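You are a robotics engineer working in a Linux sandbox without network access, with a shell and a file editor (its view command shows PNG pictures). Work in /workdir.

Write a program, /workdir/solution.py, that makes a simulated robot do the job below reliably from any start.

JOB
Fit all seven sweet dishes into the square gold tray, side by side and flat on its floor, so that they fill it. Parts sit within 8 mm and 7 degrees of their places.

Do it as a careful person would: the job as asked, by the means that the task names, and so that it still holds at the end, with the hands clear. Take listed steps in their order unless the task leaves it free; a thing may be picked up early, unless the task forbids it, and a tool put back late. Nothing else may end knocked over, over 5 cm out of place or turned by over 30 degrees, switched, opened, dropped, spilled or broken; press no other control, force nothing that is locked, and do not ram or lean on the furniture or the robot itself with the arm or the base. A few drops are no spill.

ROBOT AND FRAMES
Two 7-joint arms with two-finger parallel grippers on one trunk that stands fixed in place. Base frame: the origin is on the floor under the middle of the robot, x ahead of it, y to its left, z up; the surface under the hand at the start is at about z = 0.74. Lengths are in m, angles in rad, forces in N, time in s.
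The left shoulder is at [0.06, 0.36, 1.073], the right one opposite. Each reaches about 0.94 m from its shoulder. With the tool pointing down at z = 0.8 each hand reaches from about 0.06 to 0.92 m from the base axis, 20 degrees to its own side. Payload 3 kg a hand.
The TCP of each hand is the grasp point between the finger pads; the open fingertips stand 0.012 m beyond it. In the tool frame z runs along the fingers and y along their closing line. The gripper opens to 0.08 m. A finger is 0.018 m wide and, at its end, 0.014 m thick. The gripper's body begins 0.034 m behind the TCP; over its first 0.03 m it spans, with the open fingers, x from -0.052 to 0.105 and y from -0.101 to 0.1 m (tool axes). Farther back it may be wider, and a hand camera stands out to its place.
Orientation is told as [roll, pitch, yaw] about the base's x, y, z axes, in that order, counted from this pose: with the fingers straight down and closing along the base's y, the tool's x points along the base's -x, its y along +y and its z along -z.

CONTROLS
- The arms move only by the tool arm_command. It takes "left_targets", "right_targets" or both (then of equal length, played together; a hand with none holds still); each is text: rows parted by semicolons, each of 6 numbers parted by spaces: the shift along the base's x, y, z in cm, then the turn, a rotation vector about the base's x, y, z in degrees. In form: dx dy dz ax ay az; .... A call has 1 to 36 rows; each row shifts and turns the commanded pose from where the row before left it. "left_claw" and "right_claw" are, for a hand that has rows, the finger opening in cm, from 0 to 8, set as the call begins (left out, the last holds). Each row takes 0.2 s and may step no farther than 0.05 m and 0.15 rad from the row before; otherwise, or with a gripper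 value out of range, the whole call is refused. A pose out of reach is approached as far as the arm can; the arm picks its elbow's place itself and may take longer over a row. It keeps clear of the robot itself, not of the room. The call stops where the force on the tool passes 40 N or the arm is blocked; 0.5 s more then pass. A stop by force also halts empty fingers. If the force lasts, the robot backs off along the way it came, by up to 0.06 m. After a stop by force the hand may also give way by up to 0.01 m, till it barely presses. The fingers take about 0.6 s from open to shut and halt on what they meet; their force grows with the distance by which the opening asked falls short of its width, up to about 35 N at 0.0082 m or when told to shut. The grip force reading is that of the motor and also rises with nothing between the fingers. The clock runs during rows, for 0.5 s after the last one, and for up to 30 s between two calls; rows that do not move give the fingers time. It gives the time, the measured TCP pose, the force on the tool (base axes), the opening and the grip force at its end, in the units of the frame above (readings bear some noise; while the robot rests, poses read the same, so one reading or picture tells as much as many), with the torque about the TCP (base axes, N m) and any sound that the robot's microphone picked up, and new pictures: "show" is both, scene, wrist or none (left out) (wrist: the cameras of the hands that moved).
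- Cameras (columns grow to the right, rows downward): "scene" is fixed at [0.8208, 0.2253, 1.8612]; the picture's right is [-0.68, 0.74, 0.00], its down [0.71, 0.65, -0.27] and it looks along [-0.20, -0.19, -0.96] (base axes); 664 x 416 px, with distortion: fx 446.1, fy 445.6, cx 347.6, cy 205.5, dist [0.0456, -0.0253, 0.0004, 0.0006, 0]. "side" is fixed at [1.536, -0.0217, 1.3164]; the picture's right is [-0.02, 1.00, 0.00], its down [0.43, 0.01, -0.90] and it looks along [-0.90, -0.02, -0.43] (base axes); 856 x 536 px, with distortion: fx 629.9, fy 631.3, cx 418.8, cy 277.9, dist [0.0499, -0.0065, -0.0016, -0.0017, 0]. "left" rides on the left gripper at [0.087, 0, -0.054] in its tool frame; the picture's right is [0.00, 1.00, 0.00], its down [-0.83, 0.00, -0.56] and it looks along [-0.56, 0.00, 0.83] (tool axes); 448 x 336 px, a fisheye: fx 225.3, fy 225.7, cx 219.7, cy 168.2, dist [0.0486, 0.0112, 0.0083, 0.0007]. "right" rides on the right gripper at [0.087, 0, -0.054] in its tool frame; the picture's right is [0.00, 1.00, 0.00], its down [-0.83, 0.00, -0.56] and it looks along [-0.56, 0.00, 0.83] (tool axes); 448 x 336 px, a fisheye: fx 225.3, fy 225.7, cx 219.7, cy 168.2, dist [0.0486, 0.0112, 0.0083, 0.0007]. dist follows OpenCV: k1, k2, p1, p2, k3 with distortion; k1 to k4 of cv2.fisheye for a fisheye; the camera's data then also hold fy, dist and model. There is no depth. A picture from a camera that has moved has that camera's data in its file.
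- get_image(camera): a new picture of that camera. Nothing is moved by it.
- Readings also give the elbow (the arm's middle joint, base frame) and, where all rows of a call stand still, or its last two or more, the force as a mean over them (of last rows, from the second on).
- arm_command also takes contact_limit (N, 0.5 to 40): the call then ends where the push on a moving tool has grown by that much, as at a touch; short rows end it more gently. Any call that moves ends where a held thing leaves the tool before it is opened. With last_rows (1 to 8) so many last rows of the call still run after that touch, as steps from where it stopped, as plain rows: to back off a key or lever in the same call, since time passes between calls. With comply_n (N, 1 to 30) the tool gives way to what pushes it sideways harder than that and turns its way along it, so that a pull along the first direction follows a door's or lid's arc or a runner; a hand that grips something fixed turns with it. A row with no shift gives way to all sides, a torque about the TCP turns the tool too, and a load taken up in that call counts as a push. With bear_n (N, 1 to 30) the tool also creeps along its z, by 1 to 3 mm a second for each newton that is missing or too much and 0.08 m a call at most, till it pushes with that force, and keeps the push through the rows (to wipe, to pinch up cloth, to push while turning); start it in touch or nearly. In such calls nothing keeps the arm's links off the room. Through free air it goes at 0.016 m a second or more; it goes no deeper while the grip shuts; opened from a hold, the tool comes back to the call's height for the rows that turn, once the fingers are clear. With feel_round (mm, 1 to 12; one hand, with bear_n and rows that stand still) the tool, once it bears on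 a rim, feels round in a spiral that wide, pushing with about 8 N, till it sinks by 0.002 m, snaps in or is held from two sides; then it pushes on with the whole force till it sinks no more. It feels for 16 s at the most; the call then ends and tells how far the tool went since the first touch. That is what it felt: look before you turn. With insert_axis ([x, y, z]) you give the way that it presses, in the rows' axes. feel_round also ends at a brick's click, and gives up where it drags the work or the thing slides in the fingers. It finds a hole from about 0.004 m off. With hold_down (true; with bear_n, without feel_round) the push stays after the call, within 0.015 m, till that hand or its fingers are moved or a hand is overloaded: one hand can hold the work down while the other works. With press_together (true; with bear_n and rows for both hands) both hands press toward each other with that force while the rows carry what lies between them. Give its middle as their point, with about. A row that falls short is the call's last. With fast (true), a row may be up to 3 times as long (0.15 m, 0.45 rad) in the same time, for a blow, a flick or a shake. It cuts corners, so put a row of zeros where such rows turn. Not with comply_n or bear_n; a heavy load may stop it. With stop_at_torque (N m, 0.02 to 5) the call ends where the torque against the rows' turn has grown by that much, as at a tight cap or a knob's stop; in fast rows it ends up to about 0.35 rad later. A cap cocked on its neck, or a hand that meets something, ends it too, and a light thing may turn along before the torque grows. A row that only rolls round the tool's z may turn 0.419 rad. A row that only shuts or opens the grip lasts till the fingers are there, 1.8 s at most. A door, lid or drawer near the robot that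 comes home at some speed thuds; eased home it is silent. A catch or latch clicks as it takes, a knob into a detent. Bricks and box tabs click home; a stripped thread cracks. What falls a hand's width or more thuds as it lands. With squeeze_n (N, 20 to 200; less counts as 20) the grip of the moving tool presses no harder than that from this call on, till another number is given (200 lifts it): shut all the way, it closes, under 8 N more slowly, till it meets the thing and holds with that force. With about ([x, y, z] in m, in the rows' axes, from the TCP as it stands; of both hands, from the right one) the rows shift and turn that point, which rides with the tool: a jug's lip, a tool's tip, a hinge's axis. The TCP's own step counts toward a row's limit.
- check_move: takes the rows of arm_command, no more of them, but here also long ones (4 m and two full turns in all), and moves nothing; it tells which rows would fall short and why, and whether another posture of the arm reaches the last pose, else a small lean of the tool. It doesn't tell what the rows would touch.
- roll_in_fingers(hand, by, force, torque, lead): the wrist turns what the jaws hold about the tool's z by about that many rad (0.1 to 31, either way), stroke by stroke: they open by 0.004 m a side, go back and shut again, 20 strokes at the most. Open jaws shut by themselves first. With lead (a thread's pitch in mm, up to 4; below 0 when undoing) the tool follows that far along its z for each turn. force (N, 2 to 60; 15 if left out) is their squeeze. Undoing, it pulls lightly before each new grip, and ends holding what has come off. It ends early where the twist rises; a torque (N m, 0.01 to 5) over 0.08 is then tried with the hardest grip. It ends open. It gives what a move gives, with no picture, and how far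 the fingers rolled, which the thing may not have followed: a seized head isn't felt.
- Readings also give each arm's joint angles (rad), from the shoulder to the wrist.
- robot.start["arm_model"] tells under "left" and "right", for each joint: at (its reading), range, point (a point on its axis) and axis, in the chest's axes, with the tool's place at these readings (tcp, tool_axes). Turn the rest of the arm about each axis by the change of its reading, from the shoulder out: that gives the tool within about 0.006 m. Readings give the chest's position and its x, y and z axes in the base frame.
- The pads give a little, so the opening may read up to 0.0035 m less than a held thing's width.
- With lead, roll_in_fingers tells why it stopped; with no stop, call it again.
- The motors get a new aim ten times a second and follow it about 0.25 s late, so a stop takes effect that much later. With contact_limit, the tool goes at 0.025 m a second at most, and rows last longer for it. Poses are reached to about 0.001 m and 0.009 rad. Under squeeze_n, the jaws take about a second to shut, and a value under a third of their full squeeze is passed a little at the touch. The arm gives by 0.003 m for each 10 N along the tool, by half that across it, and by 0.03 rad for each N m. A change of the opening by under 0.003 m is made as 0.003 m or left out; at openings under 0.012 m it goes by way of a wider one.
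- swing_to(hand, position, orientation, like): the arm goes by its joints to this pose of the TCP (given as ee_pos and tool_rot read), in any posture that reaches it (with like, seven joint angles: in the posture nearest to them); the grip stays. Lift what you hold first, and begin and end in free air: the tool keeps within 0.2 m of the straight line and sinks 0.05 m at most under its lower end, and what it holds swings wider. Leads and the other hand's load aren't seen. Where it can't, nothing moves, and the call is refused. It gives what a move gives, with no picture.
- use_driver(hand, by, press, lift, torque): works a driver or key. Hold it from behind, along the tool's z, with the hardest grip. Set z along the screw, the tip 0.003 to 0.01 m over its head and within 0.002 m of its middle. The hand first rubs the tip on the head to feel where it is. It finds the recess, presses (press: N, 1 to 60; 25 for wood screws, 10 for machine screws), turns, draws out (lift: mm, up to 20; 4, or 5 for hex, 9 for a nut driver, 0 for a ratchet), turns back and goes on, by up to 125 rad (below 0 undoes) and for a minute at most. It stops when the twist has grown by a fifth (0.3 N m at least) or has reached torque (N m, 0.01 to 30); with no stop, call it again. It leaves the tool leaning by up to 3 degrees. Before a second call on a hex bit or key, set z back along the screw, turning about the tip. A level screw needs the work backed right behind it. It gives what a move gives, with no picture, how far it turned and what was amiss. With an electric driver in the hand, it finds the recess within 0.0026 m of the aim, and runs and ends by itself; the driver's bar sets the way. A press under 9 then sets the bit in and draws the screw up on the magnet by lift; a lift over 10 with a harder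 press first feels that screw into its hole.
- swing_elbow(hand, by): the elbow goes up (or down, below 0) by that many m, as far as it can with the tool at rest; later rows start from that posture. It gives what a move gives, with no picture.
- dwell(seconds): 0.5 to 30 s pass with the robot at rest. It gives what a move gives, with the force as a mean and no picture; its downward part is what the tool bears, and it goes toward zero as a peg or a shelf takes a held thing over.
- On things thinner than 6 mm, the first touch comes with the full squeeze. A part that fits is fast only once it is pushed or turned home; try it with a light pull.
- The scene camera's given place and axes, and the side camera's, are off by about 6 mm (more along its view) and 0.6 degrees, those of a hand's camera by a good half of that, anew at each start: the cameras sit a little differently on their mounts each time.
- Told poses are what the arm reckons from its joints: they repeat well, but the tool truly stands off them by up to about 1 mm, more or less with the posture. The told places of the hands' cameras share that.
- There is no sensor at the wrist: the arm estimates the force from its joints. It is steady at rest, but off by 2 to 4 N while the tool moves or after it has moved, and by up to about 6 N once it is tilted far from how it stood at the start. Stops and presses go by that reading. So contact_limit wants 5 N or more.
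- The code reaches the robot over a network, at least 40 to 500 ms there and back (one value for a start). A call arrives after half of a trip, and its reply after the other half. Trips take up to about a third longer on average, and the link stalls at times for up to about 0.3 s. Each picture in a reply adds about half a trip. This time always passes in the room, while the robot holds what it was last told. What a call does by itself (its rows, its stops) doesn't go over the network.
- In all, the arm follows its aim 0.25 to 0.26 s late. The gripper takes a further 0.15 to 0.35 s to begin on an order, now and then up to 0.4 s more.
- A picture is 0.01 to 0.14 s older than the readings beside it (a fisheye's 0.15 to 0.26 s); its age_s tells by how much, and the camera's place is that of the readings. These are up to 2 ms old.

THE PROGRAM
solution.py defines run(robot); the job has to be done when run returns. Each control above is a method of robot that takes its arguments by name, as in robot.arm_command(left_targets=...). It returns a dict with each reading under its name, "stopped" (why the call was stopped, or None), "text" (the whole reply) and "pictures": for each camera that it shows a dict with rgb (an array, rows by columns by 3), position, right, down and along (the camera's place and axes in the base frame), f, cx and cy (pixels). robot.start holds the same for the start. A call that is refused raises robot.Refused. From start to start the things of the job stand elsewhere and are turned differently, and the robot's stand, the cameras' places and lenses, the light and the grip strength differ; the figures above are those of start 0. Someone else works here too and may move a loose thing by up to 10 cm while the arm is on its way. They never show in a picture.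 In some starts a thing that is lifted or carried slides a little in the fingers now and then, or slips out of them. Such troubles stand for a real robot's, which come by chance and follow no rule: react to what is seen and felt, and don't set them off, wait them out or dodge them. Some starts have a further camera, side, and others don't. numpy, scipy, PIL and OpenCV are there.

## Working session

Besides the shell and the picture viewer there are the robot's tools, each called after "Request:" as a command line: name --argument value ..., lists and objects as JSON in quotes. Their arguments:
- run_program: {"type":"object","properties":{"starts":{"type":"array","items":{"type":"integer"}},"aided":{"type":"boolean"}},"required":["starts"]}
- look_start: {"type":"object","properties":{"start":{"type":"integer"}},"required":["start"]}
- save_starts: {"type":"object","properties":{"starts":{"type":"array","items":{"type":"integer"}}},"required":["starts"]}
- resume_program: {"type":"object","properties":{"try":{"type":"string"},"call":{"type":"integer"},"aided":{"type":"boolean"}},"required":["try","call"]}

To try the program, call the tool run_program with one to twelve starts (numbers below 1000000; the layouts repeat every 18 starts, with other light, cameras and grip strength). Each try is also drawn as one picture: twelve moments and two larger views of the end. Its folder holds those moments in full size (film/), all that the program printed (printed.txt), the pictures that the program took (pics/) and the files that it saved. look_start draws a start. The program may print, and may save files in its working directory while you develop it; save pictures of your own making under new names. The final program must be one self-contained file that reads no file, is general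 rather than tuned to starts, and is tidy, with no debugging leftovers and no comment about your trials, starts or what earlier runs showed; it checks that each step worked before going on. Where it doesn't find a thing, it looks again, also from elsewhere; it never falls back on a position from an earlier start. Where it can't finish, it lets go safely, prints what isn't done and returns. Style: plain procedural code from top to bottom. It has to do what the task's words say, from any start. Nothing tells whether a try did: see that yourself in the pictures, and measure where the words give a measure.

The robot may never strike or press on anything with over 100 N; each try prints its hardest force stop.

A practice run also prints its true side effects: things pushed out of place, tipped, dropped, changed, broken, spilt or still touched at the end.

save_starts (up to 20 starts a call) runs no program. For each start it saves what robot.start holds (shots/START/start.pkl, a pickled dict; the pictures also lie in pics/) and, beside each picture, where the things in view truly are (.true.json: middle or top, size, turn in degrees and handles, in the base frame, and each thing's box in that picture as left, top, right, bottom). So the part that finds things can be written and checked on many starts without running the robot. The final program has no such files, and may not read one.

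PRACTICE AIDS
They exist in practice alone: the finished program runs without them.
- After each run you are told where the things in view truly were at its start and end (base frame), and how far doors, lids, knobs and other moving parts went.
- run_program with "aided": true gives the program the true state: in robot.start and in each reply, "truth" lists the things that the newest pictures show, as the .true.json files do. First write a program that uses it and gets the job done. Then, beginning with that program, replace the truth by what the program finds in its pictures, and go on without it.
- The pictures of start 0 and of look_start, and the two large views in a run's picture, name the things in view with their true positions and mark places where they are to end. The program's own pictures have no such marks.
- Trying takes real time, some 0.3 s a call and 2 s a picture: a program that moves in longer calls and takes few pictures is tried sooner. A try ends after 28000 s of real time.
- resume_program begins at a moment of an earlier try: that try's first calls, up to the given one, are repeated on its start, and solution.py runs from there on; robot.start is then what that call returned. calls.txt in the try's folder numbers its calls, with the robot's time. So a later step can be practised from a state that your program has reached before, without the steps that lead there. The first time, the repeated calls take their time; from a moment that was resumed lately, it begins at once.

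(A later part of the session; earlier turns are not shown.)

View /workdir/view/a.png

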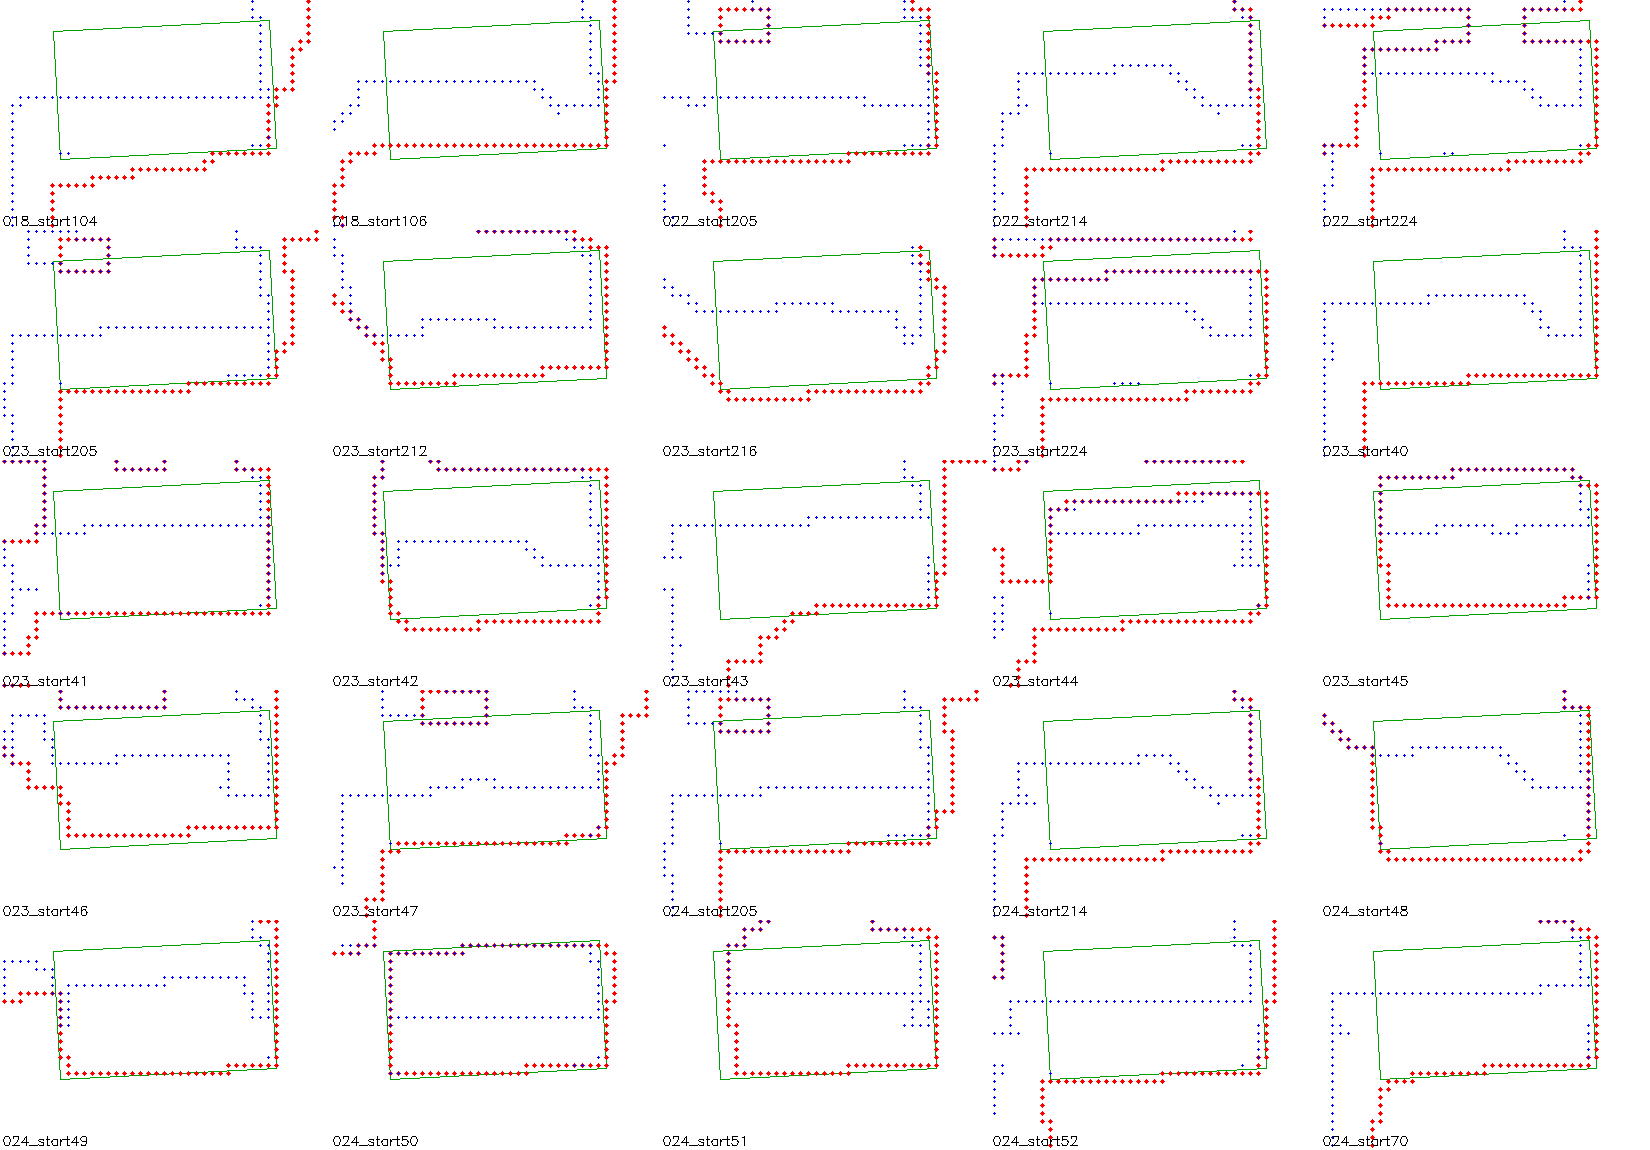

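```bash
cd /workdir; wc -l dev/core.py; sed -n 1,420p dev/core.py
```

```text
1406 dev/core.py
"""Fit the seven sweet dishes, a tangram, into the square gold tray.

The hand cameras survey the table and are calibrated on the tray. Each dish is then taken by its
knob, measured in the fingers above the tray, and lowered into the middle of the room left for it.
Poses are 4 x 4 matrices in the base frame. A dish's origin is on its underside, below the knob.
"""
import itertools

import cv2
import numpy as np
from scipy.optimize import least_squares, minimize
from scipy.spatial.transform import Rotation

# ---------------------------------------------------------------- measures (m, rad)

TABLE_Z = 0.74
TRAY_HALF, TRAY_WALL, TRAY_HEIGHT, TRAY_FLOOR = 0.117, 0.004, 0.022, 0.008
DISH_HEIGHT, DISH_WALL, DISH_CORNER, DISH_PLAY = 0.025, 0.0036, 0.004, 0.001
KNOB, KNOB_Z, STEM_RADIUS, STEM_Z = 0.016, 0.046, 0.007, 0.005
UNIT = 0.055  # a quarter of the tangram's side
ROOT2 = np.sqrt(2)
CORNERS = {
    'large': [(-2, 0), (2, 0), (0, 2)],
    'medium': [(-ROOT2, 0), (ROOT2, 0), (0, ROOT2)],
    'small': [(-1, 0), (1, 0), (0, 1)],
    'square': [(0, 0), (ROOT2, 0), (ROOT2, ROOT2), (0, ROOT2)],
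    'slanted': [(0, 0), (2, 0), (3, 1), (1, 1)],
    'back-slanted': [(1, 0), (3, 0), (2, 1), (0, 1)],
}
SYMMETRY = {'large': 1, 'medium': 1, 'small': 1, 'square': 4, 'slanted': 2, 'back-slanted': 2, 'tray': 4}
# The tangram's square: kind, middle in UNITs from the tray's middle, turn in degrees.
SLOTS = [('large', -4 / 3, 0, -90), ('large', 0, 4 / 3, 180), ('medium', 4 / 3, -4 / 3, -135),
         ('slanted', -0.5, -1.5, 0), ('square', 1, 0, 45), ('small', 5 / 3, 1, 90), ('small', 0, -2 / 3, 0)]
SET = [kind for kind, *_ in SLOTS]

HANDS = ('left', 'right')
SHOULDER = {'left': np.array([0.06, 0.36, 1.073]), 'right': np.array([0.06, -0.36, 1.073])}
ARM_LENGTH, WRIST_BACK, WRIST_ASIDE = 0.716, 0.207, 0.088
SIDE = {'left': 1, 'right': -1}
OTHER_HAND = {'left': 'right', 'right': 'left'}
SPIN_MIDDLE, SPIN_RANGE = -np.pi / 4, 2.86  # of the last joint
DOWN = np.diag([-1.0, 1.0, -1.0, 1.0])
# Survey poses of the tool: x, y, z, pitch.
SURVEY = {
    'left': [(0.48, 0.44, 0.99, 0.25), (0.73, 0.44, 0.98, 0), (0.73, 0.16, 0.98, 0), (0.48, 0.16, 0.99, 0.25)],
    'right': [(0.48, -0.31, 0.99, 0.25), (0.73, -0.31, 0.98, 0), (0.73, -0.08, 0.98, 0), (0.48, -0.08, 0.99, 0.25)],
}
# The underside of the gripper's body and of its camera, in the tool frame.
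HAND_POINTS = np.array([(x, y, -0.034) for x in (-0.035, 0, 0.035) for y in np.linspace(-0.1, 0.1, 9)]
                       + [(x, y, -0.034) for x in (-0.052, 0.06, 0.085, 0.105) for y in (-0.025, 0, 0.025)])
# The body, the camera and the two open fingers, as boxes in the tool frame.
HAND_BOXES = np.array([[(-0.035, -0.101, -0.13), (0.035, 0.101, -0.034)],
                       [(-0.052, -0.025, -0.13), (0.105, 0.025, -0.034)],
                       [(-0.009, 0.016, -0.034), (0.009, 0.034, 0.012)],
                       [(-0.009, -0.034, -0.034), (0.009, -0.016, 0.012)]])
OPENING_CM = 3.2
CARRY = TRAY_FLOOR + KNOB_Z + KNOB / 2 + 0.018  # a carried dish's underside, over the table


# ---------------------------------------------------------------- geometry

def pose_at(position=(0, 0, 0), turn=(0, 0, 0)):
    pose = np.eye(4)
    pose[:3, :3] = Rotation.from_rotvec(turn).as_matrix()
    pose[:3, 3] = position
    return pose


def flat_pose(x, y, z, yaw):
    return pose_at((x, y, z), (0, 0, yaw))


def raised(pose, by):
    return pose_at((0, 0, by)) @ pose


def at_level(pose, z):
    return raised(pose, z - pose[2, 3])


def inverse(pose):
    return np.linalg.inv(pose)


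def apply(pose, points):
    return points @ pose[:3, :3].T + pose[:3, 3]


def turn_of(pose):
    return Rotation.from_matrix(pose[:3, :3]).as_rotvec()


def yaw_of(pose):
    return np.arctan2(-pose[0, 1], pose[1, 1])


def tilt_of(pose):
    return np.arccos(np.clip(pose[2, 2], -1, 1))


def wrap(angle, period=2 * np.pi):
    return (angle + period / 2) % period - period / 2


def apart(a, b):
    """The distance and the angle between two poses."""
    return np.linalg.norm(a[:3, 3] - b[:3, 3]), np.linalg.norm(turn_of(inverse(a) @ b))


def at_height(points, z):
    return np.column_stack([points, np.full(len(points), z)])


def outward(polygon):
    along = np.roll(polygon, -1, 0) - polygon
    return along[:, ::-1] * (1, -1) / np.linalg.norm(along, axis=1, keepdims=True)


def inset(polygon, by):
    after = outward(polygon)
    before = np.roll(after, 1, 0)
    return polygon - by * (before + after) / (1 + (before * after).sum(1, keepdims=True))


def rounded(polygon):
    angles = np.arctan2(*outward(polygon).T[::-1])
    points = []
    for centre, before, after in zip(inset(polygon, DISH_CORNER), np.roll(angles, 1), angles):
        arc = before + np.linspace(0, 1, 4) * wrap(after - before)
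        points.append(centre + DISH_CORNER * np.column_stack([np.cos(arc), np.sin(arc)]))
    return np.vstack(points)


def distance_outside(points, polygon):
    """How far each point lies outside a convex polygon; below zero within it."""
    normals = outward(polygon)
    return (points @ normals.T - (polygon * normals).sum(1)).max(1)


SQUARE = np.array([(-1.0, -1.0), (1.0, -1.0), (1.0, 1.0), (-1.0, 1.0)])
OUTLINE = {kind: inset((corners - np.mean(corners, 0)) * UNIT, DISH_PLAY) for kind, corners in CORNERS.items()}
OUTLINE['tray'] = SQUARE * TRAY_HALF
FOOT = {kind: rounded(polygon) for kind, polygon in OUTLINE.items()}


def footprint(kind, pose):
    return apply(pose, at_height(FOOT[kind], 0))[:, :2]


def underside(kind, pose):
    """The heights of a dish's lowest and highest corners."""
    heights = apply(pose, at_height(FOOT[kind], 0))[:, 2]
    return np.array([heights.min(), heights.max()])


def gap_between(a, b):
    """The clear distance between two convex polygons; below zero where they overlap."""
    return max(((q @ outward(p).T).min(0) - (p * outward(p)).sum(1)).max() for p, q in ((a, b), (b, a)))


OUTER, INNER, BASE, STEM = range(4)  # a rim's two edges, the lower edge of its wall, the round foot of the knob's stem


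def edge_model(kind):
    """Points on a thing's edges, each with the level direction that leads away from the gold."""
    polygon, normals = OUTLINE[kind], outward(OUTLINE[kind])
    height, wall = (TRAY_HEIGHT, TRAY_WALL) if kind == 'tray' else (DISH_HEIGHT, DISH_WALL)
    bend = np.arccos((normals * np.roll(normals, 1, 0)).sum(1))
    margin = 0.001 + 0.005 * np.tan(bend / 2)
    rows = []
    for side, (a, b, normal) in enumerate(zip(polygon, np.roll(polygon, -1, 0), normals)):
        length = np.linalg.norm(b - a)
        first, last = margin[side], length - margin[(side + 1) % len(polygon)]
        for s in np.linspace(first, last, int((last - first) / 0.003)):
            point = a + (b - a) * s / length
            rows.append((*(point + 0.0002 * normal), height, *normal, 0, side, OUTER))
            rows.append((*(point - wall * normal), height, *-normal, 0, side, INNER))
            if kind == 'tray':
                rows.append((*(point - 0.0007 * normal), 0.0005, *normal, 0, side, BASE))
    if kind == 'square':
        for angle in np.linspace(0, 2 * np.pi, 36, endpoint=False):
            normal = np.array([np.cos(angle), np.sin(angle)])
            rows.append((*(STEM_RADIUS * normal), STEM_Z, *normal, 0, len(polygon), STEM))
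    rows = np.array(rows)
    return {'point': rows[:, :3], 'fall': rows[:, 3:6], 'side': rows[:, 6], 'role': rows[:, 7]}


EDGES = {kind: edge_model(kind) for kind in OUTLINE}


# ---------------------------------------------------------------- cameras

def to_pixels(view, local):
    """The pixels of points given in the camera's own frame."""
    k = view['dist']
    if view['fisheye']:
        radius = np.hypot(local[..., 0], local[..., 1]) + 1e-12
        angle = np.minimum(np.arctan2(radius, local[..., 2]), 1.5)
        a2 = angle * angle
        xy = local[..., :2] * (angle * (1 + a2 * (k[0] + a2 * (k[1] + a2 * (k[2] + a2 * k[3])))) / radius)[..., None]
    else:
        x, y = local[..., 0] / local[..., 2], local[..., 1] / local[..., 2]
        r2 = np.minimum(x * x + y * y, 1.5)
        gain = 1 + r2 * (k[0] + r2 * (k[1] + r2 * k[4]))
        xy = np.stack([x * gain + 2 * k[2] * x * y + k[3] * (r2 + 2 * x * x),
                       y * gain + 2 * k[3] * x * y + k[2] * (r2 + 2 * y * y)], -1)
    return xy * view['focal'] + view['centre']


def project(view, points):
    return to_pixels(view, (points - view['pose'][:3, 3]) @ view['pose'][:3, :3])


def sample(image, pixels, mode=cv2.INTER_LINEAR):
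    """The image's values at an array of pixels; NaN where it shows nothing."""
    grid = pixels.reshape(len(pixels), -1, 2).astype(np.float32)
    values = cv2.remap(image, grid, None, mode, borderMode=cv2.BORDER_CONSTANT, borderValue=(np.nan,) * 3)
    return values.reshape(pixels.shape[:-1] + image.shape[2:])


def blank_out(view, points):
    """Mark as unseen what lies behind these points of the tool's frame."""
    pixels = project(view, apply(view['tool'], np.array(points))).round().astype(np.int32)
    mask = cv2.fillConvexPoly(np.zeros(view['image'].shape[:2], np.uint8), cv2.convexHull(pixels), 1)
    view['image'][cv2.dilate(mask, np.ones((3, 3), np.uint8)) > 0] = np.nan


def blank_out_hand(view):
    """Mark the gripper's body, the fingers and the lens's dark corners as unseen."""
    rows, columns = np.indices(view['image'].shape[:2])
    body = project(view, apply(view['tool'], np.array([(0.022, y, -0.0335) for y in np.linspace(-0.13, 0.13, 15)])))
    view['image'][rows > np.interp(columns, *body.T) - 1.5] = np.nan
    view['image'][np.hypot(columns - view['centre'][0], rows - view['centre'][1]) > 1.15 * view['focal'][0]] = np.nan
    for sign in (-1, 1):
        pad, back = sign * (view['width'] / 2 - 0.0005), sign * (view['width'] / 2 + 0.014)
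        blank_out(view, list(itertools.product((-0.01, 0.01), (pad, back), (-0.012, 0.013))))
        blank_out(view, [(x, y + sign * dy, z) for x in (-0.012, 0.012) for y in (pad, back)
                         for dy, z in ((0.002, 0.002), (0.016, -0.018), (0.016, -0.036))])


def aim_view(job, view):
    """Give a view its camera's calibrated place, and the picture with the table's grey as white."""
    mount = job['mount'].get(view['camera'], np.zeros(6))
    view['pose'] = view['told'] @ pose_at(mount[:3], mount[3:])
    rgb = view['rgb'].astype(np.float32)
    pixels = rgb[::4, ::4].reshape(-1, 3)
    pixels = pixels[pixels.max(1) > np.percentile(pixels.max(1), 20)]
    colourfulness = np.ptp(pixels, axis=1) / (pixels.max(1) + 1)
    white = np.median(pixels[colourfulness <= np.percentile(colourfulness, 25)], 0)
    view['image'] = rgb / np.maximum(white, 1)
    if view['camera'] in HANDS:
        blank_out_hand(view)
    return view


def look(job, camera):
    picture = job['robot'].get_image(camera=camera)['pictures'][camera]
    told = np.eye(4)
    told[:3, :3] = Rotation.from_matrix(np.column_stack([picture[k] for k in ('right', 'down', 'along')])).as_matrix()
    told[:3, 3] = picture['position']
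    view = {'camera': camera, 'told': told, 'rgb': picture['rgb'], 'dist': picture['dist'],
            'fisheye': picture['model'] == 'fisheye', 'focal': np.array([picture['f'], picture['fy']]),
            'centre': np.array([picture['cx'], picture['cy']])}
    if camera in HANDS:
        view.update(tool=tool_pose(job, camera), width=job['reading'][camera + '_width'])
    return aim_view(job, view)


# ---------------------------------------------------------------- finding outlines

CELL = 0.002


def plane_points(plane, half, cell):
    x, y = np.meshgrid(np.arange(-half[0], half[0], cell), np.arange(-half[1], half[1], cell))
    return apply(plane, np.stack([x, y, np.zeros_like(x)], -1))


def goldness(image):
    return (image @ (0.5, 0.5, -1.0) / np.sqrt(image.mean(-1) + 0.1)).astype(np.float32)


def gold_map(views, plane, half):
    """How golden each cell of a plane looks, from the views that see it best; NaN where none does."""
    points = plane_points(plane, half, CELL)
    total, weights = np.zeros(points.shape[:2]), np.zeros(points.shape[:2])
    for view in views:
        gold = sample(goldness(view['image']), project(view, points))
        rays = view['pose'][:3, 3] - points
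        weight = np.isfinite(gold) * (rays @ plane[:3, 2] / np.linalg.norm(rays, axis=-1) ** 2) ** 8
        total += weight * np.nan_to_num(gold)
        weights += weight
    return (total / np.where(weights > 0, weights, np.nan)).astype(np.float32)


def running_sums(gold, direction, border):
    """Sums along lines of the evidence for a rim that faces this way: for a step, and for a ridge."""
    rows, columns = gold.shape
    size = int(np.hypot(rows, columns)) + 4
    c, s = np.cos(direction), np.sin(direction)
    warp = np.array([[c, -s, (columns - (c - s) * size) / 2], [s, c, (rows - (s + c) * size) / 2]])
    turned = cv2.warpAffine(gold, warp, (size, size), flags=cv2.INTER_LINEAR | cv2.WARP_INVERSE_MAP, borderValue=np.nan)
    turned = (turned + np.roll(turned, 1, 0) + np.roll(turned, -1, 0)) / 3
    outside = np.nan_to_num(np.clip((turned - np.roll(turned, -3, 1)) / 0.10, -0.5, 1), nan=0.3)
    inside = np.nan_to_num(np.clip((turned - np.roll(turned, 3, 1)) / 0.06, -0.5, 1), nan=0.3)
    warp[:, 2] += border
    return [cv2.warpAffine(np.cumsum(evidence, 0), warp, (columns + 2 * border, rows + 2 * border),
                           borderMode=cv2.BORDER_REPLICATE) for evidence in (outside, (outside + inside) / 2)]


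def find_outlines(views, kinds, plane, half, count):
    """The likeliest poses, best first, of things of these kinds whose rims lie in the plane."""
    gold = gold_map(views, plane, half)
    rows, columns = gold.shape
    border = int(1.5 * TRAY_HALF / CELL)
    best = {kind: np.full(gold.shape, -1, np.float32) for kind in kinds}
    best_yaw = {kind: np.zeros(gold.shape) for kind in kinds}
    for base in np.radians(np.arange(0, 45, 3)):  # all sides run at multiples of 45 degrees
        sums = [running_sums(gold, base + eighth * np.pi / 4, border) for eighth in range(8)]
        for kind in kinds:
            rim = inset(OUTLINE[kind], DISH_WALL / 2)
            for yaw in base + np.arange(8 // SYMMETRY[kind]) * np.pi / 4:
                corners = apply(flat_pose(0, 0, 0, yaw), at_height(rim, 0))[:, :2] / CELL
                sides = []
                for a, b, normal in zip(corners, np.roll(corners, -1, 0), outward(corners)):
                    eighth = round((np.arctan2(normal[1], normal[0]) - base) / (np.pi / 4)) % 8
                    image = sums[eighth][kind not in ('square', 'tray')]
                    length = np.linalg.norm(b - a)
                    ends = [cv2.getRectSubPix(image, (columns, rows),
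                                              a + (b - a) * s / length + border + ((columns - 1) / 2, (rows - 1) / 2))
                            for s in (3.5, length - 3.5)]
                    sides.append((ends[1] - ends[0]) / np.float32(length - 7))
                score = (np.mean(sides, 0) + np.min(sides, 0)) / 2
                best_yaw[kind][score > best[kind]] = yaw
                np.maximum(best[kind], score, out=best[kind])
    found = []
    for kind in kinds:
        height = EDGES[kind]['point'][0, 2]
        for _ in range(count):
            row, column = np.unravel_index(best[kind].argmax(), gold.shape)
            x, y = np.array([column, row]) * CELL - half
            pose = plane @ flat_pose(x, y, -height, best_yaw[kind][row, column])
            found.append({'kind': kind, 'pose': pose, 'likeness': float(best[kind][row, column])})
            best[kind][max(row - 6, 0):row + 7, max(column - 6, 0):column + 7] = -1
    return sorted(found, key=lambda thing: -thing['likeness'])


HEADINGS = 16


def edge_distances(view, kind, others):
    """Per heading, each pixel's distance from an edge where gold falls off that way and no known rim runs."""
    image = cv2.GaussianBlur(view['image'], (0, 0), 0.7)
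    gold = 0.6 * np.log(image[..., 0] + 0.1) if kind == 'square' else goldness(image)
    fall = -np.nan_to_num(np.gradient(gold))
    edge = (np.hypot(*fall) > 0.03).astype(np.uint8)
    for other in others:
        for pixel in project(view, apply(other['pose'], EDGES[other['kind']]['point'])).round().astype(int).tolist():
            cv2.circle(edge, pixel, 2, 0, -1)
    turns = np.abs(wrap(np.arctan2(*fall) - 2 * np.pi / HEADINGS * np.arange(HEADINGS)[:, None, None]))
    distances = [cv2.distanceTransform(1 - edge * (turn < 0.3), cv2.DIST_L2, 3) for turn in turns]
    return np.where(np.isfinite(gold), distances, np.float32(np.nan))


def rim_scores(kind, turns, middles, views, distances, leeway):
    """How near the rim's inner edge comes to edges in the pictures, for many poses at once."""
    polygon = inset(OUTLINE[kind], DISH_WALL)
    rim = np.float32(at_height(np.linspace(polygon, np.roll(polygon, -1, 0), 7, axis=1)[:, 1:-1].reshape(-1, 2), 0))
    axes = np.float32(turns.as_matrix())
    total, count = np.zeros((2, len(axes), len(polygon)), np.float32)
    for view, distance in zip(views, distances):
        rays = np.float32(view['pose'][:3, 3] - middles)
        facing = np.flatnonzero((rays * axes[:, :, 2]).sum(1) > 0.35 * np.linalg.norm(rays, axis=1))
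        local = (rim @ axes[facing].transpose(0, 2, 1) - rays[facing, None]) @ np.float32(view['pose'][:3, :3])
        x, y = to_pixels(view, local).reshape(len(facing), len(polygon), 5, 2).transpose(3, 0, 1, 2)
        inward = np.arctan2(x[..., :1] - x[..., -1:], y[..., -1:] - y[..., :1])
        offsets = distance[(inward * HEADINGS / (2 * np.pi)).round().astype(int) % HEADINGS,
                           (y + 0.5).astype(int).clip(0, distance.shape[1] - 1),
                           (x + 0.5).astype(int).clip(0, distance.shape[2] - 1)]
        total[facing] += np.nan_to_num((1 - offsets / leeway).clip(0)).sum(2)
        count[facing] += np.isfinite(offsets).sum(2)
    sides = total / (count + 2)
    return sides.mean(1) + sides.min(1)


def tumbled_poses(views, kind, others, place, count=300000):
    """Likely poses of a dish that leans or lies near a place on the table: many guesses, refined in rounds."""
    random = np.random.default_rng(len(views))
    distances = [edge_distances(view, kind, others) for view in views]
    turns = Rotation.from_euler('ZYZ', random.random((count, 3)) * (2 * np.pi, 1.7, 2 * np.pi))
    corners = np.vstack([at_height(OUTLINE[kind], z) for z in (-DISH_HEIGHT, 0)])
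    heights = place[2] - (turns.as_matrix()[:, 2] @ corners.T).min(1) + 0.03 * random.random(count) ** 2
    middles = np.column_stack([random.normal(place[:2], 0.06, (count, 2)), heights])
    scores = rim_scores(kind, turns, middles, views, distances, 16)
    for keep, leeway in np.repeat([(3000, 12), (1500, 9), (800, 7), (400, 5), (200, 4), (100, 3)], 2, 0):
        parents = np.repeat(np.argsort(-scores)[:keep], 12)
        shake = random.normal(size=(len(parents), 6)) * leeway * np.repeat((0.0004, 0.008), 3)
        shake[::12] = 0
        turns, middles = Rotation.from_rotvec(shake[:, 3:]) * turns[parents], middles[parents] + shake[:, :3]
        scores = rim_scores(kind, turns, middles, views, distances, leeway)
        best = 12 * np.arange(keep) + scores.reshape(keep, 12).argmax(1)
        turns, middles, scores = turns[best], middles[best], scores[best]
    return [pose_at(middles[i], turns.as_rotvec()[i]) @ pose_at((0, 0, -DISH_HEIGHT)) for i in np.argsort(-scores)[:25]]


# ---------------------------------------------------------------- fitting rims to pictures

def blocked(points, eye, polygon, low, high):
    """Which of the lines of sight from the points to the eye pass through an upright prism."""
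    normals = np.vstack([at_height(outward(polygon), 0), (0, 0, -1), (0, 0, 1)])
    offsets = np.append((polygon * outward(polygon)).sum(1), (-low, high))
    rate = (eye - points) @ normals.T + 1e-12
    crossing = (offsets - points @ normals.T) / rate
    return np.where(rate < 0, crossing, 0).max(1).clip(0) < np.where(rate > 0, crossing, 1).min(1).clip(max=1)


def hidden(points, eye, thing, others):
    """Which points of a thing its own knob or another dish hides."""
    result = np.zeros(len(points), bool)
    for dish in [thing] + [other for other in others if other is not thing]:
```

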